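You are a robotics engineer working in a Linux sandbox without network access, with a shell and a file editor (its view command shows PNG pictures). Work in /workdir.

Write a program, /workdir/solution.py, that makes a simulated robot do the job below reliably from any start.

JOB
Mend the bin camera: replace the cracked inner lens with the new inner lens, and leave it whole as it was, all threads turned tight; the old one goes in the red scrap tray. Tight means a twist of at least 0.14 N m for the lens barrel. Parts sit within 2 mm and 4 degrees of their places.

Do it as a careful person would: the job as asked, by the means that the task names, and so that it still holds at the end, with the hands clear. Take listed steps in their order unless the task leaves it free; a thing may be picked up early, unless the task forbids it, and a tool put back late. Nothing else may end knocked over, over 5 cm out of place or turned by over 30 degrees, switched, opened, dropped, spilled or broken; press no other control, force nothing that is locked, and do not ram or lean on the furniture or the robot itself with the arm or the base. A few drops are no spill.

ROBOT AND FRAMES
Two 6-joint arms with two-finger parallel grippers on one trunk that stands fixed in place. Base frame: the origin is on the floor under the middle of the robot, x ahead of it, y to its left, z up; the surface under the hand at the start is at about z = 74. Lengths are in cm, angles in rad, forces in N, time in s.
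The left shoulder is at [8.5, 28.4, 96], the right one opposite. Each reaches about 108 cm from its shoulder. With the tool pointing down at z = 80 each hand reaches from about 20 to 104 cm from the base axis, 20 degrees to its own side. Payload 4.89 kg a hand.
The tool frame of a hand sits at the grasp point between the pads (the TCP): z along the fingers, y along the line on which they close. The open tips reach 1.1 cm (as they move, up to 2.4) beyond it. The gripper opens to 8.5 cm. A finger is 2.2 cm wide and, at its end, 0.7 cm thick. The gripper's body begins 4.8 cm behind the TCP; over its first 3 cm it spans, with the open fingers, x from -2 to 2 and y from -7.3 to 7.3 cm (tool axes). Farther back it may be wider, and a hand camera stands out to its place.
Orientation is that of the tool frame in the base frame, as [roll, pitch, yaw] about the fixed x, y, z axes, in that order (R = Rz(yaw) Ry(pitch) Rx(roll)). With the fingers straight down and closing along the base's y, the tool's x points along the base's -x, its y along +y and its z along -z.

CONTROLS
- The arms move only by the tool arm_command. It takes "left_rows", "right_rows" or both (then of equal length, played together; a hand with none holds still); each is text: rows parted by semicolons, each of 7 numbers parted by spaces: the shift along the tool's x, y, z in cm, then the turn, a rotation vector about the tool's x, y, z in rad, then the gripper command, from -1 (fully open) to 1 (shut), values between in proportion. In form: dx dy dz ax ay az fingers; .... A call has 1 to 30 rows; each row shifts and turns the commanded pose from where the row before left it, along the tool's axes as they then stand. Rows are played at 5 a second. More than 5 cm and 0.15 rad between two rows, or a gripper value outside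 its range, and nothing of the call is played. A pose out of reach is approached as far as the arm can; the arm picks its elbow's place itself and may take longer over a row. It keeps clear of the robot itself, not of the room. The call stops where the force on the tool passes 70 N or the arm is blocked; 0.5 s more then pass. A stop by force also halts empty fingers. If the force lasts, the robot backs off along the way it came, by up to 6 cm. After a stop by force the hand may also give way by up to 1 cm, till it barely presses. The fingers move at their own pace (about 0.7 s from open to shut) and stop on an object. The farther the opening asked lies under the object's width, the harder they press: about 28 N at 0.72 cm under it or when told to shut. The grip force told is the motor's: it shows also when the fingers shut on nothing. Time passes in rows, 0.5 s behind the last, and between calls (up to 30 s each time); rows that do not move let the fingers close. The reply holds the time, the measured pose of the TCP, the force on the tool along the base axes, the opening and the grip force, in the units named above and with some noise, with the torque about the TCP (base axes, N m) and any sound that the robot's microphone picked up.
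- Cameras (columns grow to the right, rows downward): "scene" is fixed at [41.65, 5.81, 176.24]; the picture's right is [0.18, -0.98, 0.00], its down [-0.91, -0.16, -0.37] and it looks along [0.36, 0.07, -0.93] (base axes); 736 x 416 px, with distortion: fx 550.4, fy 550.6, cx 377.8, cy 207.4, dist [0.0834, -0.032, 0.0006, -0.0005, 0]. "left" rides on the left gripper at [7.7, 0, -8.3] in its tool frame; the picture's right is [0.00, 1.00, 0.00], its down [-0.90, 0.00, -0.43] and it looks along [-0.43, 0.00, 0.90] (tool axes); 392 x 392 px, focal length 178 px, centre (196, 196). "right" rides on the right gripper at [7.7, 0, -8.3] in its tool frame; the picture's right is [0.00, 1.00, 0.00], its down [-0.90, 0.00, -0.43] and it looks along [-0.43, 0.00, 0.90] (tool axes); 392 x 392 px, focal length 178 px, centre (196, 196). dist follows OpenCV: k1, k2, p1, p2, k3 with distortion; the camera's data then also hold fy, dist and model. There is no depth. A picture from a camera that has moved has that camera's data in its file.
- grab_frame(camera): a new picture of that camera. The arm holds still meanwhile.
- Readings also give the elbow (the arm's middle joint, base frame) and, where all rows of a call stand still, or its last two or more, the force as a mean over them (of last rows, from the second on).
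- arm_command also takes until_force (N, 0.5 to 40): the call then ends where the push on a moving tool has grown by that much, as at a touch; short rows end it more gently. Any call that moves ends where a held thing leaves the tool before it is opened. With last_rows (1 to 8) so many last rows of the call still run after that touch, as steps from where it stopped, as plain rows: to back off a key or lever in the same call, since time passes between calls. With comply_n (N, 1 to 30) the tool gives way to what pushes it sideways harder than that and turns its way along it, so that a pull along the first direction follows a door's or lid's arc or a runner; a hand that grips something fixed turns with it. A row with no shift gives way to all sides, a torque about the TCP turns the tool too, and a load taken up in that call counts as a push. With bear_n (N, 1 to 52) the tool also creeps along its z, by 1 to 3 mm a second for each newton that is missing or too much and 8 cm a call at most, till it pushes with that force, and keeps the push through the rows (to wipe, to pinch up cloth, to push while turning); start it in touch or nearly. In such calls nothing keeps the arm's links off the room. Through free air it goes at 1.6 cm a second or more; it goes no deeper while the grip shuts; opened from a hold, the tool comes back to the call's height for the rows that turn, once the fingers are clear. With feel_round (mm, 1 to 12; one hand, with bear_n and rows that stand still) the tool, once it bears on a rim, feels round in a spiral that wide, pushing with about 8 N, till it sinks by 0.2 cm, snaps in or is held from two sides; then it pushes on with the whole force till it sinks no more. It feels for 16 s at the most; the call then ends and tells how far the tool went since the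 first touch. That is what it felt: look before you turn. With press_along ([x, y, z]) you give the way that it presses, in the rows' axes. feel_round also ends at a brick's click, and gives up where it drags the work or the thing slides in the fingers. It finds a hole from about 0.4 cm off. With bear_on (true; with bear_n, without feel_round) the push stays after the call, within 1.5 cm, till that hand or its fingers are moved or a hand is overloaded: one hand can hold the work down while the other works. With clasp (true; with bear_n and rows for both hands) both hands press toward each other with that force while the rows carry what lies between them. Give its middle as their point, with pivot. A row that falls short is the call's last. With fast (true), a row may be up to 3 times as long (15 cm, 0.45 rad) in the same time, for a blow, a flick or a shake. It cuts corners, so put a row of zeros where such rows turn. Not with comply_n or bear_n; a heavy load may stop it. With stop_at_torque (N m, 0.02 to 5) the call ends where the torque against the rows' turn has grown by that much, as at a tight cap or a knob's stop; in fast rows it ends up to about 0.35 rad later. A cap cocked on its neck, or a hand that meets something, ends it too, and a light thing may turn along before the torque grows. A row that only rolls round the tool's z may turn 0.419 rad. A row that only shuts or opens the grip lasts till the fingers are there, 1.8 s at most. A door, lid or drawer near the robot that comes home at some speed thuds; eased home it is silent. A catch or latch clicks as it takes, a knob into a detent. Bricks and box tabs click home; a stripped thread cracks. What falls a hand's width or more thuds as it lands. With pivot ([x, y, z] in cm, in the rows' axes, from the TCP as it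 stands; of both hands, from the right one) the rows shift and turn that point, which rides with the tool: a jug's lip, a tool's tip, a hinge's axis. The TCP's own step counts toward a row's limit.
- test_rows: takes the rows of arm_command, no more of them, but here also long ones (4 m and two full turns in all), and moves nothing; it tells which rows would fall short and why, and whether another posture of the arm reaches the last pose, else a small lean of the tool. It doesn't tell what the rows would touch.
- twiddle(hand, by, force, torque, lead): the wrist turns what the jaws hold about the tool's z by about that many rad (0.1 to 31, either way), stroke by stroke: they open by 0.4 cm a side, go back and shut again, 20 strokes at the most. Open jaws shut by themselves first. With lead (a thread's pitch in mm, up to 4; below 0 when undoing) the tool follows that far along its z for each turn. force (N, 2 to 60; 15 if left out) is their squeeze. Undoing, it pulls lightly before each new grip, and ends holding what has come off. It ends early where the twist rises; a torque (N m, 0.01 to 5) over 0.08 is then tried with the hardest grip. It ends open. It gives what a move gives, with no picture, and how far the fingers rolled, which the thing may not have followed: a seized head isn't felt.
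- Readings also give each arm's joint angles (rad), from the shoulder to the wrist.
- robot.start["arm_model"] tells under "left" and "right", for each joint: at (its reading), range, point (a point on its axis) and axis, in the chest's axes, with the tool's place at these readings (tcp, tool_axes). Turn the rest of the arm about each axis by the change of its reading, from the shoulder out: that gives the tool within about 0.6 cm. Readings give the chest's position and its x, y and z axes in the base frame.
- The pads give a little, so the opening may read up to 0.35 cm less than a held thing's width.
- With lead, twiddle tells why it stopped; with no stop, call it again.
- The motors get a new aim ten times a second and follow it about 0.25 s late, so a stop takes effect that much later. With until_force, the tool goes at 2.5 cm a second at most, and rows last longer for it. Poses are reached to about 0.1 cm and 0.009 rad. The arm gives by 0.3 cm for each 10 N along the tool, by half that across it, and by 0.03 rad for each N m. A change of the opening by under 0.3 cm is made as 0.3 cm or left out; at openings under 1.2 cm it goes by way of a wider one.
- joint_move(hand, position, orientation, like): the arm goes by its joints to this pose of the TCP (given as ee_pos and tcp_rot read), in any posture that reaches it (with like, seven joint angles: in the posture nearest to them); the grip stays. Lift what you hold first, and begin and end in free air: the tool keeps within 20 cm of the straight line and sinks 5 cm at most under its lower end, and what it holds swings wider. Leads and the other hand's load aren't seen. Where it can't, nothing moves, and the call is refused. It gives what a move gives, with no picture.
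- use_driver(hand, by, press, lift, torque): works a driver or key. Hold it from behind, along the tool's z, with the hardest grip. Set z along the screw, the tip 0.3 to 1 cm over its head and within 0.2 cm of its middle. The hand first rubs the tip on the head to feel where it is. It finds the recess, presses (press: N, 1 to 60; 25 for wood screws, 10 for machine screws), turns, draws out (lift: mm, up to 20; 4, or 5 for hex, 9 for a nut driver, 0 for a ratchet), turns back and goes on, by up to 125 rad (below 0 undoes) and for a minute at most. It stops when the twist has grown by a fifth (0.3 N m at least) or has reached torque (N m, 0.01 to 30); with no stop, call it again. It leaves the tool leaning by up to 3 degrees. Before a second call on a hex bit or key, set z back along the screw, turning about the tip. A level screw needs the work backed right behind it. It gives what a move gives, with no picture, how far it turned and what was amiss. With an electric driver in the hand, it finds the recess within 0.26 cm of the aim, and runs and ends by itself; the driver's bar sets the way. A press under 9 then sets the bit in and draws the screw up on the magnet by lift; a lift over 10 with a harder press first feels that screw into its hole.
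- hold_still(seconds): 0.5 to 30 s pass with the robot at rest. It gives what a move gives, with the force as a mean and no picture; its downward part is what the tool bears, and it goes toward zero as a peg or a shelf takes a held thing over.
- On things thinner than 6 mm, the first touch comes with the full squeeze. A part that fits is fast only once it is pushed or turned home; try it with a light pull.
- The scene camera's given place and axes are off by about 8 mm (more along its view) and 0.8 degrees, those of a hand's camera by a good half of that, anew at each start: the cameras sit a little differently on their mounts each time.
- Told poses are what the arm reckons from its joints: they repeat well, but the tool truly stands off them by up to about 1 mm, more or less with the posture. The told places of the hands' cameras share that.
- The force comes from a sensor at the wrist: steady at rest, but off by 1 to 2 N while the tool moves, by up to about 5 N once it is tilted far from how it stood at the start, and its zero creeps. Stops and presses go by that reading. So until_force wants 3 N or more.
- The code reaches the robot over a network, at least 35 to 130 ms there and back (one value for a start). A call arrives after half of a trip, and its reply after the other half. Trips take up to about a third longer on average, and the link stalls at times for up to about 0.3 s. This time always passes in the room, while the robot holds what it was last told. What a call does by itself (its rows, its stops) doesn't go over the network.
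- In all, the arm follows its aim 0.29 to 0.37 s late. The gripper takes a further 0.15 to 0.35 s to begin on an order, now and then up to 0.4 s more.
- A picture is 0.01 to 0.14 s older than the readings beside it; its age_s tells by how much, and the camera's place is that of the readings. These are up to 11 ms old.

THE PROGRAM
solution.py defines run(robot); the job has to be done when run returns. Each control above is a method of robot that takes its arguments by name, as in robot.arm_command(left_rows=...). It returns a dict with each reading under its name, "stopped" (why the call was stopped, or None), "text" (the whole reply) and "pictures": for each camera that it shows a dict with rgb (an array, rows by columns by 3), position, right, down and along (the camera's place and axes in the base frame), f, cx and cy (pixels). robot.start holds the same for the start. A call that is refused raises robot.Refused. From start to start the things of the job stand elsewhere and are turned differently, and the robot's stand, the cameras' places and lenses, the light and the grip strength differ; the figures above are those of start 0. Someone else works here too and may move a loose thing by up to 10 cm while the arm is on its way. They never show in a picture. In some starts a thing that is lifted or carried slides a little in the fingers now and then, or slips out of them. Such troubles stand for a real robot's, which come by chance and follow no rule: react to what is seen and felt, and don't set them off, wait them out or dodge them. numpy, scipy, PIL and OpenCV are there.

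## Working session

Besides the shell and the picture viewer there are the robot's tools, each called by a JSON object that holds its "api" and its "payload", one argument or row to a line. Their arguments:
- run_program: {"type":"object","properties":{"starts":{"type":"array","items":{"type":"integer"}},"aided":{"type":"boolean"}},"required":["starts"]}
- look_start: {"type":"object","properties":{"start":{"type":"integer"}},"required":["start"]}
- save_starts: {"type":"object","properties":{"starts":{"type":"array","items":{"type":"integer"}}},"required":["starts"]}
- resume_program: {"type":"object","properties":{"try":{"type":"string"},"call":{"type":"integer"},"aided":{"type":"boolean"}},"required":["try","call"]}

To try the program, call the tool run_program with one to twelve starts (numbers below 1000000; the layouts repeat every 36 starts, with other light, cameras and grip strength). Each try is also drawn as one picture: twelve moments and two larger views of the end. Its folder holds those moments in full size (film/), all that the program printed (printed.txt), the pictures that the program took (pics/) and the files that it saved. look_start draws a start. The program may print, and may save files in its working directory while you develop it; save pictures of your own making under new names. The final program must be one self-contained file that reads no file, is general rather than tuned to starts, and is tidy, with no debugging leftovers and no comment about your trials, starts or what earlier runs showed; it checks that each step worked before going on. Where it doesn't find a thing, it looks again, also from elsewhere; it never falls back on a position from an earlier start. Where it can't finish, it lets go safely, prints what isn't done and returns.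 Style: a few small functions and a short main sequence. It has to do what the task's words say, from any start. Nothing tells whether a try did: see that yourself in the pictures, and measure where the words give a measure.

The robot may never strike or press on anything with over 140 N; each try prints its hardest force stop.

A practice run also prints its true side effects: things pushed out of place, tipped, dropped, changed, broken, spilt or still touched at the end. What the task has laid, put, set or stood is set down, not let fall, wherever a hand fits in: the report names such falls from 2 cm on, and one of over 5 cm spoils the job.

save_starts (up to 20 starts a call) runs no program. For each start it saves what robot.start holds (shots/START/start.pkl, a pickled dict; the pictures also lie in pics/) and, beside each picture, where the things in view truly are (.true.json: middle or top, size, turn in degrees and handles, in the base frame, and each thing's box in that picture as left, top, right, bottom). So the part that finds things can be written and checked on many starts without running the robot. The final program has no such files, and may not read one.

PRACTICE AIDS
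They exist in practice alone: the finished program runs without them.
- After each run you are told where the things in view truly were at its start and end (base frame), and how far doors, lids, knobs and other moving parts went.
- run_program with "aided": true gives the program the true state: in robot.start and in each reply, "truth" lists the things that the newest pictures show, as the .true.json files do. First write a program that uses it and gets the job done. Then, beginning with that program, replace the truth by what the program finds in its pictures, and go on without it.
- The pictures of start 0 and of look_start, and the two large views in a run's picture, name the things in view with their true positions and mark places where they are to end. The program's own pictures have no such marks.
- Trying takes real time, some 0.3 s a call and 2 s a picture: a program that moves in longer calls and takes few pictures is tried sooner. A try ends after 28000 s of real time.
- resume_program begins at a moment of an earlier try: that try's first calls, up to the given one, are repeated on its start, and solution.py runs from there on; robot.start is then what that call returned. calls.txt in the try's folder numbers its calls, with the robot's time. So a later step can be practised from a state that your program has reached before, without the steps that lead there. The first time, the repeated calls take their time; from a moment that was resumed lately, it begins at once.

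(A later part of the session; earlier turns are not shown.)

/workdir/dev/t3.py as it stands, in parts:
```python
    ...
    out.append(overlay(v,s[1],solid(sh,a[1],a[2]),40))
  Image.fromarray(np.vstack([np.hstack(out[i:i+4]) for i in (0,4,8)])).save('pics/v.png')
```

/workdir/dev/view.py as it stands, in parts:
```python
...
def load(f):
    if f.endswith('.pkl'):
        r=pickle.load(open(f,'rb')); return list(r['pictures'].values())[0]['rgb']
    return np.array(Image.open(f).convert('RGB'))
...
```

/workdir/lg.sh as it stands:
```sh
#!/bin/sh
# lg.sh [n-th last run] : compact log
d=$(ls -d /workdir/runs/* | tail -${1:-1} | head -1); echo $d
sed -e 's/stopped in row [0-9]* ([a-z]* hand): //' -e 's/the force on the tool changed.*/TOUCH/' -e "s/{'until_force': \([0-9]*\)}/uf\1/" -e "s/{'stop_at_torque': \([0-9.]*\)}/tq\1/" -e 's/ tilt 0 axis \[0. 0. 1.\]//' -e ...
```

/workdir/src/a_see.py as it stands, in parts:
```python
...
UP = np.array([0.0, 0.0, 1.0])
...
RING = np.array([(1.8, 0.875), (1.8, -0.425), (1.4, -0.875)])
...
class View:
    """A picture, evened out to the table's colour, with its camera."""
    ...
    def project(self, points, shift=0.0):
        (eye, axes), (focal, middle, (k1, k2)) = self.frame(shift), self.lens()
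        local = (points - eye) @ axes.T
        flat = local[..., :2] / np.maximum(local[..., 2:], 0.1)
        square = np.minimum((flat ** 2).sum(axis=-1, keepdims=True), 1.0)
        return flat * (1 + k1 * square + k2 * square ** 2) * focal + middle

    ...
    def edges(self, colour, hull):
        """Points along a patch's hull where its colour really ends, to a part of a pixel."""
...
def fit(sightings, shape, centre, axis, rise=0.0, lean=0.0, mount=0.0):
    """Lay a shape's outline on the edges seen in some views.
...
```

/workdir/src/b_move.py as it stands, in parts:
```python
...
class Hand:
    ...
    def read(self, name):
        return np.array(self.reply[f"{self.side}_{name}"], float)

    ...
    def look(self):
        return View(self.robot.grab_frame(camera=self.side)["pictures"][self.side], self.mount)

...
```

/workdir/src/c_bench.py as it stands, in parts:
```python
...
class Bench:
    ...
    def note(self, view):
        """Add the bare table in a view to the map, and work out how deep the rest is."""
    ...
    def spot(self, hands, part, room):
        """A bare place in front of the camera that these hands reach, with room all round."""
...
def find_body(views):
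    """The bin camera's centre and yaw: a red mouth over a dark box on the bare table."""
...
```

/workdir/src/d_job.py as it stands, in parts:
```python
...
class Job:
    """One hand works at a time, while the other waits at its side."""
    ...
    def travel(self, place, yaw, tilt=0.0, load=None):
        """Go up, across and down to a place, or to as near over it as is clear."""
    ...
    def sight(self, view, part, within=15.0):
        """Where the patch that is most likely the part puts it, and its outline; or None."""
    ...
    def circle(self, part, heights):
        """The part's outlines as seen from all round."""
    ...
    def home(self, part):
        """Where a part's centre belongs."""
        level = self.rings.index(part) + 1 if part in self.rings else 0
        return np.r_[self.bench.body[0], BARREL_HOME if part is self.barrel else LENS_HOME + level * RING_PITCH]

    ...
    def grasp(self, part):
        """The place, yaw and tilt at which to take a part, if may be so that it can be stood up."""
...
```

```bash
cd /workdir; cat > dev/lib.py <<'EOF'
import pickle,glob,sys,time,json
for f in ('a_see','b_move','c_bench','d_job'): exec(open(f'/workdir/src/{f}.py').read())
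from PIL import Image
np.set_printoptions(precision=2,suppress=True,linewidth=200)
def L(f):
    r=pickle.load(open(f,'rb')); return list(r['pictures'].values())[0],{x['name']:x for x in r.get('truth',[])},r
def overlay(v,edges,pts,half=42,sc=4,text=''):
    c=np.round(edges.mean(0)).astype(int)
    im=np.pad(v.camera['rgb'],((half,half),(half,half),(0,0)))[c[1]:c[1]+2*half,c[0]:c[0]+2*half]
    im=(255*(im/255.)**0.7).astype('u1')
    im=cv2.resize(im,None,fx=sc,fy=sc,interpolation=cv2.INTER_CUBIC)
    tr=lambda p:((p-c+half+.5)*sc-.5)
    if pts is not None:
        uv=v.project(pts); cv2.polylines(im,[cv2.convexHull(np.round(tr(uv)).astype('i4'))],True,(255,255,255),1)
    for p in tr(edges): cv2.circle(im,tuple(np.round(p).astype(int)),1,(255,255,0),-1)
    cv2.putText(im,text,(3,14),0,0.45,(255,0,255),1)
    return im
def sheet(ims,cols,out='pics/v.png'):
    ims=list(ims)
    while len(ims)%cols: ims.append(np.zeros_like(ims[0]))
    Image.fromarray(np.vstack([np.hstack(ims[r:r+cols]) for r in range(0,len(ims),cols)])).save(out)
class Fake:
    def __init__(s,n): s.start=pickle.load(open(f'/workdir/shots/{n}/start.pkl','rb'))
EOF
cat > dev/t6.py <<'EOF'
exec(open('dev/lib.py').read())
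j=Job(Fake(2)); b=j.bench
def T(n,f):
    t=time.process_time(); r=f(); print(n,'%.3f'%(time.process_time()-t)); return r
views=T('views',lambda:[View(p) for p in j.robot.start['pictures'].values()])
for v in views: T('note',lambda:b.note(v))
b.body=T('body',lambda:find_body(views))
for part in (j.old,*j.rings,j.barrel): part.centre,part.fitted=j.home(part),True
T('note',lambda:b.note(views[1]))
T('grasp',lambda:j.grasp(j.rings[2]))
T('spot',lambda:b.spot(j.hands,j.old,7))
j.hand.fly=lambda **k:None
T('travel',lambda:j.travel(np.array([80,10,90.]),1.0))
p,Tr,r=L(glob.glob('runs/016_start2/013*')[0]); v=View(p,r['mount'])
s=T('sight',lambda:j.sight(v,j.rings[2]))
T('fit',lambda:fit([s[1]],RING,s[0],UP))
EOF
python3 dev/t6.py; sed -n 15,45p runs/016_start2/calls.txt | cut -c1-150
```

```text
views 0.074
note 0.005
note 0.004
note 0.004
body 0.176
note 0.009
grasp 0.142
spot 0.004
travel 0.021
sight 0.006
fit 0.012
15 30.6 s grab_frame
16 32.3 s arm_command
17 37.3 s arm_command
18 40.4 s arm_command
19 42.7 s arm_command
20 49.7 s arm_command
21 52.8 s arm_command
22 53.9 s arm_command
23 55.3 s arm_command
24 58.6 s arm_command
25 59.6 s arm_command
26 61.3 s arm_command
27 64.5 s arm_command
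28 65.6 s arm_command
29 67.1 s arm_command
30 70.3 s arm_command
31 71.4 s arm_command
32 73.1 s arm_command
33 76.3 s arm_command
34 77.4 s arm_command
35 78.8 s arm_command
36 82.2 s arm_command
37 83.2 s arm_command
38 84.9 s arm_command
39 88.2 s arm_command
40 89.2 s arm_command
41 90.5 s arm_command
42 93.7 s arm_command
43 94.8 s arm_command
44 96.6 s arm_command
45 99.9 s arm_command
```

{"api": "run_program", "payload": {
  "starts": [0,3,5,7,19,32],
  "aided": true
}}

```text
start 0: the program ran to its end; ended at 1438 s after 753 calls; force stops 0; side effects: none; picture: runs/017_start0/film.png
truly, at the start (base frame, cm): inner lens middle [76.2, 42.9, 74.9], turned 66.0 degrees; light filter middle [77.5, 15.0, 84.1], turned -90.0 degrees; lens barrel middle [77.5, 15.0, 82.0], turned -90.0 degrees; red scrap tray top [80.5, -20.0, 74.4], turned 90.0 degrees; leaflet middle [101.9, 23.3, 87.3], turned -83.0 degrees
truly, at the end (base frame, cm): inner lens middle [76.2, 42.9, 74.9], turned 66.0 degrees; iris ring middle [77.5, 15.0, 81.5], turned -90.0 degrees; outer lens middle [77.5, 15.0, 82.8], turned -90.0 degrees; light filter middle [77.5, 15.0, 84.1], turned -90.0 degrees; lens barrel middle [59.2, 16.0, 77.4], turned -94.0 degrees; cracked inner lens middle [77.5, 15.0, 80.2], turned -90.0 degrees; red scrap tray top [80.5, -20.0, 74.4], turned 90.0 degrees
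Not finished: the lens barrel could not be got between the fingers.

start 3: the program ran to its end; ended at 2172 s after 1023 calls; force stops 0; side effects: none; picture: runs/017_start3/film.png
truly, at the start (base frame, cm): inner lens middle [61.3, 18.3, 74.9], turned 69.0 degrees; light filter middle [72.5, 10.0, 84.1], turned -90.0 degrees; lens barrel middle [72.5, 10.0, 82.0], turned -90.0 degrees; red scrap tray top [75.5, -25.0, 74.4], turned 90.0 degrees; scrap tray middle [75.5, -25.0, 75.5], turned -90.0 degrees
truly, at the end (base frame, cm): inner lens middle [72.5, 10.0, 80.2], turned 112.0 degrees; iris ring middle [72.5, 10.0, 81.5], turned 48.0 degrees; outer lens middle [72.5, 9.9, 82.8], turned -90.0 degrees; light filter middle [72.5, 10.0, 84.1], turned -90.0 degrees; lens barrel middle [52.9, 9.2, 76.3], turned 123.0 degrees; cracked inner lens middle [75.3, -25.1, 75.3], turned -114.0 degrees; red scrap tray top [75.5, -25.0, 74.4], turned 90.0 degrees
Not finished: the lens barrel could not be got between the fingers.

start 5: the program ran to its end; ended at 807 s after 419 calls; force stops 0; side effects: none; picture: runs/017_start5/film.png
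truly, at the start (base frame, cm): inner lens middle [75.9, 31.5, 74.9], turned 87.0 degrees; light filter middle [72.5, 15.0, 84.1], turned -90.0 degrees; lens barrel middle [72.5, 15.0, 82.0], turned -90.0 degrees; red scrap tray top [75.5, -20.0, 74.4], turned 90.0 degrees; scrap tray middle [75.5, -20.0, 75.5], turned -90.0 degrees
truly, at the end (base frame, cm): inner lens middle [72.5, 15.0, 80.2], turned 28.0 degrees; iris ring middle [72.6, 14.9, 81.5], turned -90.0 degrees; outer lens middle [72.6, 14.9, 82.8], turned -99.0 degrees; light filter middle [60.0, 25.0, 74.9], turned -173.0 degrees; lens barrel middle [60.0, 15.0, 77.4], turned -21.0 degrees; cracked inner lens middle [75.3, -20.0, 75.3], turned -112.0 degrees; red scrap tray top [75.5, -20.0, 74.4], turned 90.0 degrees
Not finished: the views of the new lens do not agree.

start 7: the program ran to its end; ended at 877 s after 460 calls; force stops 0; side effects: none; picture: runs/017_start7/film.png
truly, at the start (base frame, cm): inner lens middle [87.0, -12.3, 74.9], turned -100.0 degrees; light filter middle [77.5, -5.0, 84.1], turned -90.0 degrees; lens barrel middle [77.5, -5.0, 82.0], turned -90.0 degrees; red scrap tray top [80.5, -40.0, 74.4], turned 90.0 degrees; scrap tray middle [80.5, -40.0, 75.5], turned -90.0 degrees
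truly, at the end (base frame, cm): inner lens middle [77.5, -5.0, 80.2], turned -82.0 degrees; iris ring middle [77.5, -5.0, 81.5], turned -89.0 degrees; outer lens middle [77.5, -4.9, 82.8], turned -68.0 degrees; light filter middle [58.6, 11.2, 75.8], turned 24.0 degrees; lens barrel middle [65.0, -5.0, 77.4], turned -13.0 degrees; cracked inner lens middle [80.2, -40.0, 75.3], turned -114.0 degrees; red scrap tray top [80.5, -40.0, 74.4], turned 90.0 degrees
Not finished: the light filter cannot be stood upright.

start 19: the program ran to its end; ended at 1236 s after 524 calls; force stops 0; side effects: none; picture: runs/017_start19/film.png
truly, at the start (base frame, cm): inner lens middle [83.8, 7.3, 74.9], turned -68.0 degrees; light filter middle [77.5, 5.0, 84.1], turned -90.0 degrees; lens barrel middle [77.5, 5.0, 82.0], turned -90.0 degrees; red scrap tray top [80.5, -30.0, 74.4], turned 90.0 degrees; leaflet middle [102.1, 15.4, 87.3], turned -104.0 degrees
truly, at the end (base frame, cm): inner lens middle [83.8, 7.3, 74.9], turned -68.0 degrees; iris ring middle [65.0, -5.0, 74.9], turned 173.0 degrees; outer lens middle [62.0, 14.0, 74.9], turned -158.0 degrees; light filter middle [57.0, 5.1, 74.9], turned -47.0 degrees; lens barrel middle [66.1, 5.0, 77.4], turned -21.0 degrees; cracked inner lens middle [77.5, 5.0, 80.2], turned -90.0 degrees; red scrap tray top [80.5, -30.0, 74.4], turned 90.0 degrees
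Not finished: the cracked lens could not be got between the fingers.

start 32: the program ran to its end; ended at 199 s after 89 calls; force stops 0; side effects: none; picture: runs/017_start32/film.png
truly, at the start (base frame, cm): inner lens middle [59.6, 34.1, 74.9], turned 159.0 degrees; light filter middle [72.5, 15.0, 84.1], turned -90.0 degrees; lens barrel middle [72.5, 15.0, 82.0], turned -90.0 degrees; red scrap tray top [75.5, -20.0, 74.4], turned 90.0 degrees; scrap tray middle [75.5, -20.0, 75.5], turned -90.0 degrees
truly, at the end (base frame, cm): inner lens middle [59.6, 34.1, 74.9], turned 159.0 degrees; light filter middle [72.4, 14.9, 84.1], turned -72.0 degrees; lens barrel middle [72.5, 15.0, 82.4], turned 101.0 degrees; red scrap tray top [75.5, -20.0, 74.4], turned 90.0 degrees
Not finished: the barrel does not come off.
```

```bash
cd /workdir; for i in 6 5 4 3 2 1; do ./lg.sh $i 200 | grep "runs/\|!!\|UNKNOWN\|= #\|END\|heard\|study\|Trace" | cut -c1-170; done
```

```text
/workdir/runs/017_start0
  15 30.5 = #5 miss 0.32 err [-0.03 -0.02 0. ] true [77.5 15. 82. ] [0.124, -0.072, -0.798, 0.004, 0.002, 0.0]
  57 127.0 > l  [64.98, 14.99, 94.41] F [-0.3, 0.6, -0.5] Mz 0.0 w 3.0 the held thing left the tool; ['heard: thud']
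  57 127.0 !! Mishap the held thing left the tool; the commanded pose is now the measured one
  65 136.9 study l lens barrel
  78 161.9 = #12 miss 2.10 err [-0.03 -0.01 -0.05] true [64.7 15. 77.4] tilt 0 axis [-0. -0. -1.] 
  95 198.0 study l lens barrel
 108 223.6 = #18 miss 1.02 err [0.07 0.1 0.07] true [58.1 14.9 76.3] tilt 90 axis [-0.75 -0.66 0.01] 
 117 240.3 !! Mishap the held thing left the tool; the commanded pose is now the measured one
 124 249.2 study l lens barrel
 137 274.2 = #25 miss 2.40 err [0.85 0.37 0.04] true [57.6 14.3 76.3] tilt 90 axis [-0.89 -0.45 -0.06] 
 153 306.5 study l lens barrel
 166 331.9 = #31 miss 2.03 err [-0.06 -0.03 -0.05] true [59.2 16. 77.4] tilt 180 axis [-0. -0. -1.] 
 169 337.1 see#32 lens barrel away inf miss 1.19 err [-0.06 -0.03 -0.05] true [59.2 16. 77.4] tilt 180 axis [-0. -0. -1.] UNKNOWN
 169 337.1 study l lens barrel
 182 363.3 = #37 miss 2.26 err [-0.08 -0.06 -0.05] true [59.2 16. 77.4] tilt 180 axis [-0. -0. -1.] 
 185 368.6 see#38 lens barrel away inf miss 1.19 err [-0.08 -0.06 -0.05] true [59.2 16. 77.4] tilt 180 axis [-0. -0. -1.] UNKNOWN
 185 368.6 study l lens barrel
 198 395.2 = #43 miss 2.27 err [-0.05 -0.03 -0.05] true [59.2 16. 77.4] tilt 180 axis [-0. -0. -1.] 
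 201 401.1 see#44 lens barrel away inf miss 1.20 err [-0.05 -0.03 -0.05] true [59.2 16. 77.4] tilt 180 axis [-0. -0. -1.] UNKNOWN
 201 401.1 study l lens barrel
 214 427.9 = #49 miss 2.02 err [-0.04 -0.03 -0.05] true [59.2 16. 77.4] tilt 180 axis [0. 0. 1.] 
 217 431.6 see#50 lens barrel away inf miss 2.70 err [-0.04 -0.03 -0.05] true [59.2 16. 77.4] tilt 180 axis [0. 0. 1.] UNKNOWN
 217 431.6 study l lens barrel
 230 456.4 = #55 miss 2.28 err [-0.05 -0.04 -0.05] true [59.2 16. 77.4] tilt 180 axis [0. 0. 1.] 
 233 460.4 see#56 lens barrel away inf miss 2.68 err [-0.05 -0.04 -0.05] true [59.2 16. 77.4] tilt 180 axis [0. 0. 1.] UNKNOWN
 233 460.4 study l lens barrel
 246 484.5 = #61 miss 2.27 err [-0.07 -0.03 -0.05] true [59.2 16. 77.4] tilt 180 axis [-0. -0. -1.] 
 249 489.5 see#62 lens barrel away inf miss 1.22 err [-0.07 -0.03 -0.05] true [59.2 16. 77.4] tilt 180 axis [-0. -0. -1.] UNKNOWN
 249 489.5 !! Mishap the lens barrel could not be got between the fingers
 253 494.9 study l lens barrel
 266 520.2 = #68 miss 2.17 err [-0.01 0. -0.05] true [59.2 16. 77.4] tilt 180 axis [-0. -0. -1.] 
 269 525.8 see#69 lens barrel away inf miss 1.21 err [-0.01 0. -0.05] true [59.2 16. 77.4] tilt 180 axis [-0. -0. -1.] UNKNOWN
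 269 525.8 study l lens barrel
 282 551.9 = #74 miss 1.99 err [-0.05 0.01 -0.05] true [59.2 16. 77.4] tilt 180 axis [0. 0. 1.] 
 285 555.6 see#75 lens barrel away inf miss 2.69 err [-0.05 0.01 -0.05] true [59.2 16. 77.4] tilt 180 axis [0. 0. 1.] UNKNOWN
 285 555.6 study l lens barrel
 298 579.8 = #80 miss 2.28 err [-0.04 -0.04 -0.05] true [59.2 16. 77.4] tilt 180 axis [-0. -0. -1.] 
 301 585.6 see#81 lens barrel away inf miss 1.22 err [-0.04 -0.04 -0.05] true [59.2 16. 77.4] tilt 180 axis [-0. -0. -1.] UNKNOWN
 301 585.6 study l lens barrel
 314 612.5 = #86 miss 2.19 err [-0. 0. -0.05] true [59.2 16. 77.4] tilt 180 axis [-0. -0. -1.] 
 317 618.5 see#87 lens barrel away inf miss 1.19 err [-0. 0. -0.05] true [59.2 16. 77.4] tilt 180 axis [-0. -0. -1.] UNKNOWN
 317 618.5 study l lens barrel
 330 645.0 = #92 miss 2.03 err [-0.04 -0.03 -0.05] true [59.2 16. 77.4] tilt 180 axis [0. 0. 1.] 
 333 649.7 see#93 lens barrel away inf miss 2.74 err [-0.04 -0.03 -0.05] true [59.2 16. 77.4] tilt 180 axis [0. 0. 1.] UNKNOWN
 333 649.7 study l lens barrel
 346 674.6 = #98 miss 2.29 err [-0.05 -0.03 -0.05] true [59.2 16. 77.4] tilt 180 axis [-0. -0. -1.] 
 349 681.0 see#99 lens barrel away inf miss 1.17 err [-0.05 -0.03 -0.05] true [59.2 16. 77.4] tilt 180 axis [-0. -0. -1.] UNKNOWN
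 349 681.0 !! Mishap the lens barrel could not be got between the fingers
 353 686.4 study l lens barrel
 366 711.3 = #105 miss 2.24 err [-0.06 -0.03 -0.05] true [59.2 16. 77.4] tilt 180 axis [-0. -0. -1.] 
 369 716.9 see#106 lens barrel away inf miss 1.20 err [-0.06 -0.03 -0.05] true [59.2 16. 77.4] tilt 180 axis [-0. -0. -1.] UNKNOWN
 369 716.9 study l lens barrel
 382 743.8 = #111 miss 2.26 err [-0.06 -0.02 -0.05] true [59.2 16. 77.4] tilt 180 axis [0. 0. 1.] 
 385 748.3 see#112 lens barrel away inf miss 2.72 err [-0.06 -0.02 -0.05] true [59.2 16. 77.4] tilt 180 axis [0. 0. 1.] UNKNOWN
 385 748.3 study l lens barrel
 398 773.0 = #117 miss 2.15 err [0.01 0.01 -0.05] true [59.2 16. 77.4] tilt 180 axis [0. 0. 1.] 
 401 776.8 see#118 lens barrel away inf miss 2.68 err [0.01 0.01 -0.05] true [59.2 16. 77.4] tilt 180 axis [0. 0. 1.] UNKNOWN
 401 776.8 study l lens barrel
 414 801.3 = #123 miss 2.02 err [-0.05 -0.05 -0.05] true [59.2 16. 77.4] tilt 180 axis [-0. -0. -1.] 
 417 807.9 see#124 lens barrel away inf miss 1.21 err [-0.05 -0.05 -0.05] true [59.2 16. 77.4] tilt 180 axis [-0. -0. -1.] UNKNOWN
 417 807.9 study l lens barrel
 430 835.0 = #129 miss 2.27 err [-0.04 0. -0.05] true [59.2 16. 77.4] tilt 180 axis [0. 0. 1.] 
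 433 838.6 see#130 lens barrel away inf miss 2.73 err [-0.04 0. -0.05] true [59.2 16. 77.4] tilt 180 axis [0. 0. 1.] UNKNOWN
 433 838.6 study l lens barrel
 446 862.9 = #135 miss 2.01 err [-0.06 -0.04 -0.05] true [59.2 16. 77.4] tilt 180 axis [0. 0. 1.] 
 449 866.8 see#136 lens barrel away inf miss 2.73 err [-0.06 -0.04 -0.05] true [59.2 16. 77.4] tilt 180 axis [0. 0. 1.] UNKNOWN
 449 866.8 !! Mishap the lens barrel could not be got between the fingers
 453 871.7 study l lens barrel
 466 897.3 = #142 miss 2.33 err [-0.06 -0.03 -0.05] true [59.2 16. 77.4] tilt 180 axis [0. 0. 1.] 
 469 900.9 see#143 lens barrel away inf miss 2.68 err [-0.06 -0.03 -0.05] true [59.2 16. 77.4] tilt 180 axis [0. 0. 1.] UNKNOWN
 469 900.9 study l lens barrel
 482 925.1 = #148 miss 2.30 err [-0.05 -0.03 -0.05] true [59.2 16. 77.4] tilt 180 axis [-0. -0. -1.] 
 485 930.7 see#149 lens barrel away inf miss 1.20 err [-0.05 -0.03 -0.05] true [59.2 16. 77.4] tilt 180 axis [-0. -0. -1.] UNKNOWN
 485 930.7 study l lens barrel
 498 956.9 = #154 miss 2.28 err [-0.05 -0.04 -0.05] true [59.2 16. 77.4] tilt 180 axis [-0. -0. -1.] 
 501 962.5 see#155 lens barrel away inf miss 1.19 err [-0.05 -0.04 -0.05] true [59.2 16. 77.4] tilt 180 axis [-0. -0. -1.] UNKNOWN
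 501 962.5 study l lens barrel
 514 988.7 = #160 miss 2.29 err [-0.06 -0.03 -0.05] true [59.2 16. 77.4] tilt 180 axis [-0. -0. -1.] 
 517 994.5 see#161 lens barrel away inf miss 1.20 err [-0.06 -0.03 -0.05] true [59.2 16. 77.4] tilt 180 axis [-0. -0. -1.] UNKNOWN
 517 994.5 study l lens barrel
 530 1020.7 = #166 miss 2.27 err [-0.05 -0.02 -0.05] true [59.2 16. 77.4] tilt 180 axis [-0. -0. -1.] 
 533 1026.4 see#167 lens barrel away inf miss 1.23 err [-0.05 -0.02 -0.05] true [59.2 16. 77.4] tilt 180 axis [-0. -0. -1.] UNKNOWN
 533 1026.4 study l lens barrel
 546 1052.7 = #172 miss 2.02 err [-0.05 -0.04 -0.05] true [59.2 16. 77.4] tilt 180 axis [0. 0. 1.] 
 549 1057.3 see#173 lens barrel away inf miss 2.68 err [-0.05 -0.04 -0.05] true [59.2 16. 77.4] tilt 180 axis [0. 0. 1.] UNKNOWN
 549 1057.3 !! Mishap the lens barrel could not be got between the fingers
 553 1062.2 study l lens barrel
 566 1087.6 = #179 miss 2.14 err [0. 0. -0.05] true [59.2 16. 77.4] tilt 180 axis [-0. -0. -1.] 
 569 1093.5 see#180 lens barrel away inf miss 1.21 err [0. 0. -0.05] true [59.2 16. 77.4] tilt 180 axis [-0. -0. -1.] UNKNOWN
 569 1093.5 study l lens barrel
 582 1119.8 = #185 miss 2.29 err [-0.05 -0.04 -0.05] true [59.2 16. 77.4] tilt 180 axis [0. 0. 1.] 
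 585 1123.4 see#186 lens barrel away inf miss 2.51 err [-0.05 -0.04 -0.05] true [59.2 16. 77.4] tilt 180 axis [0. 0. 1.] UNKNOWN
 585 1123.4 study l lens barrel
 598 1147.7 = #191 miss 2.02 err [-0.06 -0.03 -0.05] true [59.2 16. 77.4] tilt 180 axis [0. 0. 1.] 
 601 1151.4 see#192 lens barrel away inf miss 2.76 err [-0.06 -0.03 -0.05] true [59.2 16. 77.4] tilt 180 axis [0. 0. 1.] UNKNOWN
 601 1151.4 study l lens barrel
 614 1175.7 = #197 miss 2.21 err [-0.01 -0.01 -0.05] true [59.2 16. 77.4] tilt 180 axis [0. 0. 1.] 
 617 1180.0 see#198 lens barrel away inf miss 2.71 err [-0.01 -0.01 -0.05] true [59.2 16. 77.4] tilt 180 axis [0. 0. 1.] UNKNOWN
 617 1180.0 study l lens barrel
 630 1204.8 = #203 miss 2.29 err [-0.05 -0.05 -0.05] true [59.2 16. 77.4] tilt 180 axis [-0. -0. -1.] 
 633 1211.4 see#204 lens barrel away inf miss 1.22 err [-0.05 -0.05 -0.05] true [59.2 16. 77.4] tilt 180 axis [-0. -0. -1.] UNKNOWN
 633 1211.4 study l lens barrel
 646 1238.3 = #209 miss 2.27 err [-0.06 -0.05 -0.05] true [59.2 16. 77.4] tilt 180 axis [-0. -0. -1.] 
 649 1244.8 see#210 lens barrel away inf miss 1.19 err [-0.06 -0.05 -0.05] true [59.2 16. 77.4] tilt 180 axis [-0. -0. -1.] UNKNOWN
 649 1244.8 !! Mishap the lens barrel could not be got between the fingers
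 653 1250.2 study l lens barrel
 666 1275.1 = #216 miss 2.30 err [-0.04 -0.02 -0.05] true [59.2 16. 77.4] tilt 180 axis [-0. -0. -1.] 
 669 1281.4 see#217 lens barrel away inf miss 1.21 err [-0.04 -0.02 -0.05] true [59.2 16. 77.4] tilt 180 axis [-0. -0. -1.] UNKNOWN
 669 1281.4 study l lens barrel
 682 1307.7 = #222 miss 2.00 err [-0.04 -0.04 -0.05] true [59.2 16. 77.4] tilt 180 axis [0. 0. 1.] 
 685 1312.2 see#223 lens barrel away inf miss 2.69 err [-0.04 -0.04 -0.05] true [59.2 16. 77.4] tilt 180 axis [0. 0. 1.] UNKNOWN
 685 1312.2 study l lens barrel
 698 1337.0 = #228 miss 2.27 err [-0.05 -0.03 -0.05] true [59.2 16. 77.4] tilt 180 axis [0. 0. 1.] 
 701 1341.2 see#229 lens barrel away inf miss 2.76 err [-0.05 -0.03 -0.05] true [59.2 16. 77.4] tilt 180 axis [0. 0. 1.] UNKNOWN
 701 1341.2 study l lens barrel
 714 1366.2 = #234 miss 2.15 err [-0.01 0.02 -0.05] true [59.2 16. 77.4] tilt 180 axis [0. 0. 1.] 
 717 1370.5 see#235 lens barrel away inf miss 2.76 err [-0.01 0.02 -0.05] true [59.2 16. 77.4] tilt 180 axis [0. 0. 1.] UNKNOWN
 717 1370.5 study l lens barrel
 730 1394.8 = #240 miss 2.02 err [-0.05 -0.03 -0.05] true [59.2 16. 77.4] tilt 180 axis [0. 0. 1.] 
 733 1399.1 see#241 lens barrel away inf miss 2.68 err [-0.05 -0.03 -0.05] true [59.2 16. 77.4] tilt 180 axis [0. 0. 1.] UNKNOWN
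 733 1399.1 study l lens barrel
 746 1423.8 = #246 miss 2.28 err [-0.05 -0.04 -0.05] true [59.2 16. 77.4] tilt 180 axis [-0. -0. -1.] 
 749 1429.5 see#247 lens barrel away inf miss 1.21 err [-0.05 -0.04 -0.05] true [59.2 16. 77.4] tilt 180 axis [-0. -0. -1.] UNKNOWN
 749 1429.5 !! Mishap the lens barrel could not be got between the fingers
 753 1438.4 END real 842 {'inner lens': ([76.2, 42.9, 74.9], 0), 'iris ring': ([77.5, 15.0, 81.5], 0), 'outer lens': ([77.5, 15.0, 82.8], 0), 'light filter': ([77.5, 15.0
/workdir/runs/017_start19
  15 31.3 = #5 miss 0.34 err [0.02 -0.02 0. ] true [77.5 5. 82. ] [0.294, -0.019, -1.228, 0.002, -0.001, -0.0]
  74 166.7 = #11 miss 0.55 err [-0. -0.01 0. ] true [77.5 5. 84.1] [0.249, 0.026, -1.219, -0.008, -0.006, -0.001]
 137 276.7 !! Mishap the views of the cracked lens do not agree
 156 327.6 !! Mishap the views of the cracked lens do not agree
 175 378.5 !! Mishap the views of the cracked lens do not agree
 195 430.8 !! Mishap the views of the cracked lens do not agree
 214 481.6 !! Mishap the views of the cracked lens do not agree
 234 533.6 !! Mishap the views of the cracked lens do not agree
 254 585.7 = #57 miss 0.89 err [0. -0.04 0. ] true [77.5 5. 80.2] [-0.186, 0.1, -0.436, -0.001, 0.003, -0.001]
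 258 590.1 see#58 cracked lens away inf miss 0.89 err [0. -0.02 0. ] true [77.5 5. 80.2] UNKNOWN
 258 590.1 study r cracked lens
 276 629.8 = #63 miss 0.79 err [-0.01 0.04 0.04] true [77.5 5. 80.2] tilt 0 axis [0.09 0.05 0.99] 
 282 648.2 see#64 cracked lens away inf miss 0.79 err [-0.01 0.04 0.04] true [77.5 5. 80.2] tilt 0 axis [0.09 0.05 0.99] UNKNOWN
 282 648.2 study r cracked lens
 300 687.9 = #69 miss 0.76 err [-0. 0.04 0.02] true [77.5 5. 80.2] tilt 0 axis [0.08 0.05 1. ] 
 306 706.2 see#70 cracked lens away inf miss 0.76 err [-0. 0.04 0.02] true [77.5 5. 80.2] tilt 0 axis [0.08 0.05 1. ] UNKNOWN
 306 706.2 study r cracked lens
 324 746.0 = #75 miss 0.73 err [-0.02 0.05 0.04] true [77.5 5. 80.2] tilt 0 axis [0.1 0.06 0.99] 
 330 764.1 see#76 cracked lens away inf miss 0.73 err [-0.02 0.05 0.04] true [77.5 5. 80.2] tilt 0 axis [0.1 0.06 0.99] UNKNOWN
 330 764.1 study r cracked lens
 348 803.8 = #81 miss 0.75 err [-0.01 0.04 0.05] true [77.5 5. 80.2] tilt 0 axis [0.09 0.02 1. ] 
 354 822.3 see#82 cracked lens away inf miss 0.75 err [-0.01 0.04 0.05] true [77.5 5. 80.2] tilt 0 axis [0.09 0.02 1. ] UNKNOWN
 354 822.3 study r cracked lens
 372 862.3 = #87 miss 0.74 err [-0.01 0.03 0.06] true [77.5 5. 80.2] tilt 0 axis [0.09 0.03 1. ] 
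 378 880.8 see#88 cracked lens away inf miss 0.74 err [-0.01 0.03 0.06] true [77.5 5. 80.2] tilt 0 axis [0.09 0.03 1. ] UNKNOWN
 378 880.8 !! Mishap the cracked lens could not be got between the fingers
 380 883.5 study r cracked lens
 398 922.3 = #93 miss 0.79 err [-0.01 0.05 0.04] true [77.5 5. 80.2] tilt 0 axis [0.09 0.05 1. ] 
 404 940.6 see#94 cracked lens away inf miss 0.79 err [-0.01 0.05 0.04] true [77.5 5. 80.2] tilt 0 axis [0.09 0.05 1. ] UNKNOWN
 404 940.6 study r cracked lens
 420 978.0 = #99 miss 0.73 err [-0.02 0.04 0.06] true [77.5 5. 80.2] tilt 0 axis [0.1 0.09 0.99] 
 426 996.2 see#100 cracked lens away inf miss 0.73 err [-0.02 0.04 0.06] true [77.5 5. 80.2] tilt 0 axis [0.1 0.09 0.99] UNKNOWN
 426 996.2 study r cracked lens
 444 1035.9 = #105 miss 0.76 err [-0.02 0.04 0.03] true [77.5 5. 80.2] tilt 0 axis [0.07 0.05 1. ] 
 450 1053.8 see#106 cracked lens away inf miss 0.76 err [-0.02 0.04 0.03] true [77.5 5. 80.2] tilt 0 axis [0.07 0.05 1. ] UNKNOWN
 450 1053.8 study r cracked lens
 468 1093.7 = #111 miss 0.74 err [-0.02 0.03 0.05] true [77.5 5. 80.2] tilt 0 axis [0.09 0.05 0.99] 
 474 1111.5 see#112 cracked lens away inf miss 0.74 err [-0.02 0.03 0.05] true [77.5 5. 80.2] tilt 0 axis [0.09 0.05 0.99] UNKNOWN
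 474 1111.5 study r cracked lens
 490 1148.8 = #117 miss 0.73 err [-0.01 0.03 0.07] true [77.5 5. 80.2] tilt 0 axis [0.09 0.07 0.99] 
 496 1167.2 see#118 cracked lens away inf miss 0.73 err [-0.01 0.03 0.07] true [77.5 5. 80.2] tilt 0 axis [0.09 0.07 0.99] UNKNOWN
 496 1167.2 study r cracked lens
 514 1207.0 = #123 miss 0.75 err [-0.01 0.04 0.04] true [77.5 5. 80.2] tilt 0 axis [0.09 0.03 1. ] 
 520 1225.5 see#124 cracked lens away inf miss 0.75 err [-0.01 0.04 0.04] true [77.5 5. 80.2] tilt 0 axis [0.09 0.03 1. ] UNKNOWN
 520 1225.5 !! Mishap the cracked lens could not be got between the fingers
 524 1236.2 END real 676 {'inner lens': ([83.8, 7.3, 74.9], 0), 'iris ring': ([65.0, -5.0, 74.9], 0), 'outer lens': ([62.0, 14.0, 74.9], 0), 'light filter': ([57.0, 5.1, 
/workdir/runs/017_start3
  15 31.5 = #5 miss 0.31 err [-0.01 -0.04 0. ] true [72.5 10. 82. ] [-0.383, -0.168, -0.184, 0.013, -0.002, -0.003]
  74 169.5 = #11 miss 0.48 err [-0.03 -0.02 0. ] true [72.5 10. 84.1] [-0.413, 0.057, -0.015, -0.008, -0.004, -0.004]
 138 283.6 = #27 miss 0.52 err [-0.04 -0.06 0. ] true [72.5 10. 80.2] [0.398, -0.086, -0.419, -0.002, -0.003, -0.0]
 155 310.9 see#32 cracked lens away inf miss 1.55 err [-0.11 -0.05 -0.02] true [75.3 -25.1 75.3] UNKNOWN
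 296 571.4 see#59 lens barrel away inf miss 1.30 err [-0.03 -0.05 0. ] true [72.5 10. 82. ] UNKNOWN
 296 571.4 !! Mishap the barrel is not home and tight
 347 687.7 study l lens barrel
 360 712.9 = #66 miss 2.28 err [-0.08 0. -0.05] true [60.6 10.9 77.4] 
 416 839.0 see#72 lens barrel away inf miss 1.50 err [-0.03 -0.05 0. ] true [72.5 10. 82. ] UNKNOWN
 416 839.0 !! Mishap the barrel is not home and tight
 482 983.9 see#80 lens barrel away inf miss 1.74 err [0.02 0.02 0.63] true [72.5 10. 91.7] UNKNOWN
 482 983.9 !! Mishap the lens barrel has slid in the fingers
 492 1004.4 study l lens barrel
 505 1031.0 = #86 miss 2.13 err [-0.06 -0.03 -0.05] true [60. 10. 77.4] 
 561 1156.6 see#92 lens barrel away inf miss 1.29 err [-0.03 -0.05 0. ] true [72.5 10. 82. ] UNKNOWN
 561 1156.6 !! Mishap the barrel is not home and tight
 609 1268.9 > l  [60.09, 9.94, 84.24] F [0.0, -0.1, 0.1] Mz -0.02 w 0.0 the held thing left the tool;  ['heard: thud']
 609 1268.9 !! Mishap the held thing left the tool; the commanded pose is now the measured one
 617 1279.3 study l lens barrel
 630 1306.0 = #100 miss 2.33 err [-0.04 0.02 -0.05] true [59.8 10.8 77.4] tilt 0 axis [-0. -0. -1.] 
 647 1344.1 study l lens barrel
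 660 1372.3 = #106 miss 2.43 err [0.09 0.07 -0.11] true [52.5 9.8 76.3] tilt 90 axis [-0.84 -0.54 -0.01] 
 676 1411.5 study l lens barrel
 689 1439.5 = #112 miss 2.04 err [-0.09 -0.01 -0.05] true [52.8 8.2 77.4] tilt 180 axis [0. 0. 1.] 
 692 1443.8 see#113 lens barrel away inf miss 2.64 err [-0.09 -0.01 -0.05] true [52.8 8.2 77.4] tilt 180 axis [0. 0. 1.] UNKNOWN
 692 1443.8 study l lens barrel
 705 1469.7 = #118 miss 2.25 err [-0.1 0.01 -0.05] true [52.8 8.2 77.4] tilt 180 axis [-0. -0. -1.] 
 721 1507.1 study l lens barrel
 734 1534.4 = #124 miss 2.32 err [-0.14 -0.16 -0.4 ] true [52.9 9.2 76.3] tilt 90 axis [-0.84 -0.54 -0.03] 
 737 1540.7 see#125 lens barrel away inf miss 1.43 err [-0.14 -0.16 -0.4 ] true [52.9 9.2 76.3] tilt 90 axis [-0.84 -0.54 -0.03] UNKNOWN
 737 1540.7 study l lens barrel
 750 1569.7 = #130 miss 2.32 err [-0.16 -0.19 -0.43] true [52.9 9.2 76.3] tilt 90 axis [-0.84 -0.54 -0.03] 
 753 1576.4 see#131 lens barrel away inf miss 1.44 err [-0.16 -0.19 -0.43] true [52.9 9.2 76.3] tilt 90 axis [-0.84 -0.54 -0.03] UNKNOWN
 753 1576.4 study l lens barrel
 766 1605.8 = #136 miss 2.32 err [-0.17 -0.18 -0.4 ] true [52.9 9.2 76.3] tilt 90 axis [-0.84 -0.54 -0.03] 
 769 1612.0 see#137 lens barrel away inf miss 1.43 err [-0.17 -0.18 -0.4 ] true [52.9 9.2 76.3] tilt 90 axis [-0.84 -0.54 -0.03] UNKNOWN
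 769 1612.0 study l lens barrel
 782 1640.3 = #142 miss 2.32 err [-0.15 -0.17 -0.38] true [52.9 9.2 76.3] tilt 90 axis [-0.84 -0.54 -0.03] 
 785 1646.8 see#143 lens barrel away inf miss 1.39 err [-0.15 -0.17 -0.38] true [52.9 9.2 76.3] tilt 90 axis [-0.84 -0.54 -0.03] UNKNOWN
 785 1646.8 study l lens barrel
 798 1675.9 = #148 miss 2.31 err [-0.14 -0.16 -0.39] true [52.9 9.2 76.3] tilt 90 axis [-0.84 -0.54 -0.03] 
 801 1682.7 see#149 lens barrel away inf miss 1.44 err [-0.14 -0.16 -0.39] true [52.9 9.2 76.3] tilt 90 axis [-0.84 -0.54 -0.03] UNKNOWN
 801 1682.7 study l lens barrel
 814 1711.6 = #154 miss 2.31 err [-0.18 -0.18 -0.44] true [52.9 9.2 76.3] tilt 90 axis [0.84 0.54 0.03] 
 817 1718.9 see#155 lens barrel away inf miss 1.26 err [-0.18 -0.18 -0.44] true [52.9 9.2 76.3] tilt 90 axis [0.84 0.54 0.03] UNKNOWN
 817 1718.9 !! Mishap the lens barrel could not be got between the fingers
 822 1727.8 study l lens barrel
 835 1754.4 = #161 miss 2.32 err [-0.18 -0.18 -0.44] true [52.9 9.2 76.3] tilt 90 axis [0.84 0.54 0.03] 
 838 1762.4 see#162 lens barrel away inf miss 1.32 err [-0.18 -0.18 -0.44] true [52.9 9.2 76.3] tilt 90 axis [0.84 0.54 0.03] UNKNOWN
 838 1762.4 study l lens barrel
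 851 1792.7 = #167 miss 2.31 err [-0.15 -0.15 -0.34] true [52.9 9.2 76.3] tilt 90 axis [-0.84 -0.54 -0.03] 
 854 1798.9 see#168 lens barrel away inf miss 1.37 err [-0.15 -0.15 -0.34] true [52.9 9.2 76.3] tilt 90 axis [-0.84 -0.54 -0.03] UNKNOWN
 854 1798.9 study l lens barrel
 867 1827.8 = #173 miss 2.32 err [-0.15 -0.15 -0.38] true [52.9 9.2 76.3] tilt 90 axis [-0.84 -0.54 -0.03] 
 870 1833.2 see#174 lens barrel away inf miss 1.40 err [-0.15 -0.15 -0.38] true [52.9 9.2 76.3] tilt 90 axis [-0.84 -0.54 -0.03] UNKNOWN
 870 1833.2 study l lens barrel
 883 1861.2 = #179 miss 2.31 err [-0.14 -0.16 -0.42] true [52.9 9.2 76.3] tilt 90 axis [0.84 0.54 0.03] 
 886 1868.0 see#180 lens barrel away inf miss 1.28 err [-0.14 -0.16 -0.42] true [52.9 9.2 76.3] tilt 90 axis [0.84 0.54 0.03] UNKNOWN
 886 1868.0 study l lens barrel
 899 1898.1 = #185 miss 2.31 err [-0.16 -0.17 -0.39] true [52.9 9.2 76.3] tilt 90 axis [0.84 0.54 0.03] 
 902 1904.8 see#186 lens barrel away inf miss 1.23 err [-0.16 -0.17 -0.39] true [52.9 9.2 76.3] tilt 90 axis [0.84 0.54 0.03] UNKNOWN
 902 1904.8 study l lens barrel
 915 1935.0 = #191 miss 2.32 err [-0.14 -0.17 -0.4 ] true [52.9 9.2 76.3] tilt 90 axis [-0.84 -0.54 -0.03] 
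 918 1940.7 see#192 lens barrel away inf miss 1.44 err [-0.14 -0.17 -0.4 ] true [52.9 9.2 76.3] tilt 90 axis [-0.84 -0.54 -0.03] UNKNOWN
 918 1940.7 !! Mishap the lens barrel could not be got between the fingers
 923 1947.8 study l lens barrel
 936 1974.3 = #198 miss 2.32 err [-0.16 -0.16 -0.35] true [52.9 9.2 76.3] tilt 90 axis [0.84 0.54 0.03] 
 939 1982.2 see#199 lens barrel away inf miss 1.19 err [-0.16 -0.16 -0.35] true [52.9 9.2 76.3] tilt 90 axis [0.84 0.54 0.03] UNKNOWN
 939 1982.2 study l lens barrel
 952 2011.7 = #204 miss 2.32 err [-0.15 -0.15 -0.4 ] true [52.9 9.2 76.3] tilt 90 axis [-0.84 -0.54 -0.03] 
 955 2018.5 see#205 lens barrel away inf miss 1.43 err [-0.15 -0.15 -0.4 ] true [52.9 9.2 76.3] tilt 90 axis [-0.84 -0.54 -0.03] UNKNOWN
 955 2018.5 study l lens barrel
 968 2046.5 = #210 miss 2.31 err [-0.15 -0.16 -0.38] true [52.9 9.2 76.3] tilt 90 axis [0.84 0.54 0.03] 
 971 2054.2 see#211 lens barrel away inf miss 1.15 err [-0.15 -0.16 -0.38] true [52.9 9.2 76.3] tilt 90 axis [0.84 0.54 0.03] UNKNOWN
 971 2054.2 study l lens barrel
 984 2083.8 = #216 miss 2.31 err [-0.14 -0.14 -0.41] true [52.9 9.2 76.3] tilt 90 axis [-0.85 -0.53 -0.03] 
 987 2089.6 see#217 lens barrel away inf miss 1.44 err [-0.14 -0.14 -0.41] true [52.9 9.2 76.3] tilt 90 axis [-0.85 -0.53 -0.03] UNKNOWN
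 987 2089.6 study l lens barrel
1000 2117.8 = #222 miss 2.31 err [-0.13 -0.15 -0.36] true [52.9 9.2 76.3] tilt 90 axis [-0.84 -0.54 -0.03] 
1003 2124.3 see#223 lens barrel away inf miss 1.37 err [-0.13 -0.15 -0.36] true [52.9 9.2 76.3] tilt 90 axis [-0.84 -0.54 -0.03] UNKNOWN
1003 2124.3 study l lens barrel
1016 2152.3 = #228 miss 2.32 err [-0.15 -0.16 -0.37] true [52.9 9.2 76.3] tilt 90 axis [0.84 0.54 0.03] 
1019 2159.6 see#229 lens barrel away inf miss 1.19 err [-0.15 -0.16 -0.37] true [52.9 9.2 76.3] tilt 90 axis [0.84 0.54 0.03] UNKNOWN
1019 2159.6 !! Mishap the lens barrel could not be got between the fingers
1023 2171.5 END real 1340 {'inner lens': ([72.5, 10.0, 80.2], 0), 'light filter': ([72.5, 10.0, 84.1], 0), 'lens barrel': ([52.9, 9.2, 76.3], 90), 'cracked inner lens': (
/workdir/runs/017_start32
  15 30.4 = #5 miss 0.32 err [-0.51 0.05 0. ] true [72.5 15. 82. ] [0.008, 0.084, -0.42, 0.016, -0.003, -0.001]
  85 187.4 !! Stuck the barrel does not come off
  89 199.4 END real 240 {'inner lens': ([59.6, 34.1, 74.9], 0), 'light filter': ([72.4, 14.9, 84.1], 0), 'lens barrel': ([72.5, 15.0, 82.4], 0), 'red scrap tray': ([75.5,
/workdir/runs/017_start5
  15 29.7 = #5 miss 0.27 err [-0. 0.02 0. ] true [72.5 15. 82. ] [-0.195, -0.18, -0.038, -0.003, 0.002, 0.002]
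  74 159.6 = #11 miss 0.53 err [-0.04 0.01 0. ] true [72.5 15. 84.1] [-0.215, -0.062, 0.052, -0.018, -0.001, -0.003]
 138 267.7 = #27 miss 0.62 err [0.1 -0.11 0. ] true [72.5 15. 80.2] [-0.079, -0.118, -0.93, -0.001, 0.007, 0.001]
 155 291.9 see#32 cracked lens away inf miss 1.54 err [0.11 -0.11 -0.02] true [75.3 -20. 75.3] UNKNOWN
 216 383.8 !! Mishap the held thing left the tool; the commanded pose is now the measured one
 222 390.6 see#47 iris ring away inf miss 0.43 err [-0.06 0.05 0. ] true [72.6 14.9 81.5] UNKNOWN
 224 391.9 see#48 new lens away inf miss 1.61 err [0.04 -0.05 0. ] true [72.5 15. 80.2] UNKNOWN
 224 391.9 study l new lens
 249 445.3 !! Mishap the views of the new lens do not agree
 251 448.4 study l new lens
 277 502.6 !! Mishap the views of the new lens do not agree
 279 506.6 study l new lens
 305 561.7 !! Mishap the views of the new lens do not agree
 307 565.9 study l new lens
 333 621.0 !! Mishap the views of the new lens do not agree
 335 625.0 study l new lens
 361 680.3 !! Mishap the views of the new lens do not agree
 363 684.3 study l new lens
 389 739.5 !! Mishap the views of the new lens do not agree
 391 743.4 study l new lens
 415 796.0 !! Mishap the views of the new lens do not agree
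 419 806.7 END real 491 {'inner lens': ([72.5, 15.0, 80.2], 0), 'iris ring': ([72.6, 14.9, 81.5], 0), 'outer lens': ([72.6, 14.9, 82.8], 0), 'light filter': ([60.0, 25.0,
/workdir/runs/017_start7
  15 30.7 = #5 miss 0.33 err [-0.02 0.1 0. ] true [77.5 -5. 82. ] [0.048, -0.087, 0.192, 0.015, 0.006, 0.001]
  73 163.3 = #11 miss 0.44 err [0. 0.05 0. ] true [77.4 -4.9 84.1] [0.018, 0.076, 0.352, -0.002, 0.006, 0.002]
 143 264.9 see#29 cracked lens away inf miss 1.52 err [0.05 0.08 -0.02] true [80.2 -40. 75.3] UNKNOWN
 218 371.1 !! Mishap the light filter has slid in the fingers
 229 390.4 study r light filter
 243 417.6 = #55 miss 0.49 err [-0.16 0.07 0.52] true [65.1 4.8 74.9] tilt 0 axis [0.25 0.25 -0.94] 
 259 453.3 study r light filter
 272 481.5 = #61 miss 0.87 err [-0.07 0.22 -0.12] true [59.4 11.5 75.8] tilt 90 axis [-0.43 0.9 0.04] 
 287 515.7 study r light filter
 300 543.3 = #67 miss 0.49 err [-0.08 0.04 0.57] true [58.7 12.8 74.9] tilt 0 axis [0.22 0.3 -0.93] 
 315 572.7 study r light filter
 328 600.2 = #73 miss 0.48 err [-0.13 0.07 0.57] true [59.2 11.9 74.9] tilt 0 axis [0.22 0.3 -0.93] 
 343 629.5 study r light filter
 356 657.0 = #79 miss 0.47 err [-0.1 0.01 0.57] true [59.2 11.9 74.9] tilt 0 axis [0.22 0.31 -0.93] 
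 371 687.8 study r light filter
 384 715.8 = #85 miss 0.48 err [-0.11 0. 0.53] true [59.2 11.9 74.9] tilt 0 axis [0.22 0.32 -0.92] 
 400 746.8 study r light filter
 413 774.2 = #91 miss 0.46 err [-0.13 0.05 0.55] true [59.2 11.9 74.9] tilt 0 axis [0.21 0.3 -0.93] 
 428 803.7 study r light filter
 441 831.2 = #97 miss 0.48 err [-0.14 0.08 0.54] true [59.2 11.9 74.9] tilt 0 axis [0.23 0.28 -0.93] 
 456 865.1 !! Stuck the light filter cannot be stood upright
 460 876.9 END real 541 {'inner lens': ([77.5, -5.0, 80.2], 0), 'light filter': ([58.6, 11.2, 75.8], 90), 'lens barrel': ([65.0, -5.0, 77.4], 0), 'red scrap tray': ([80.5
```

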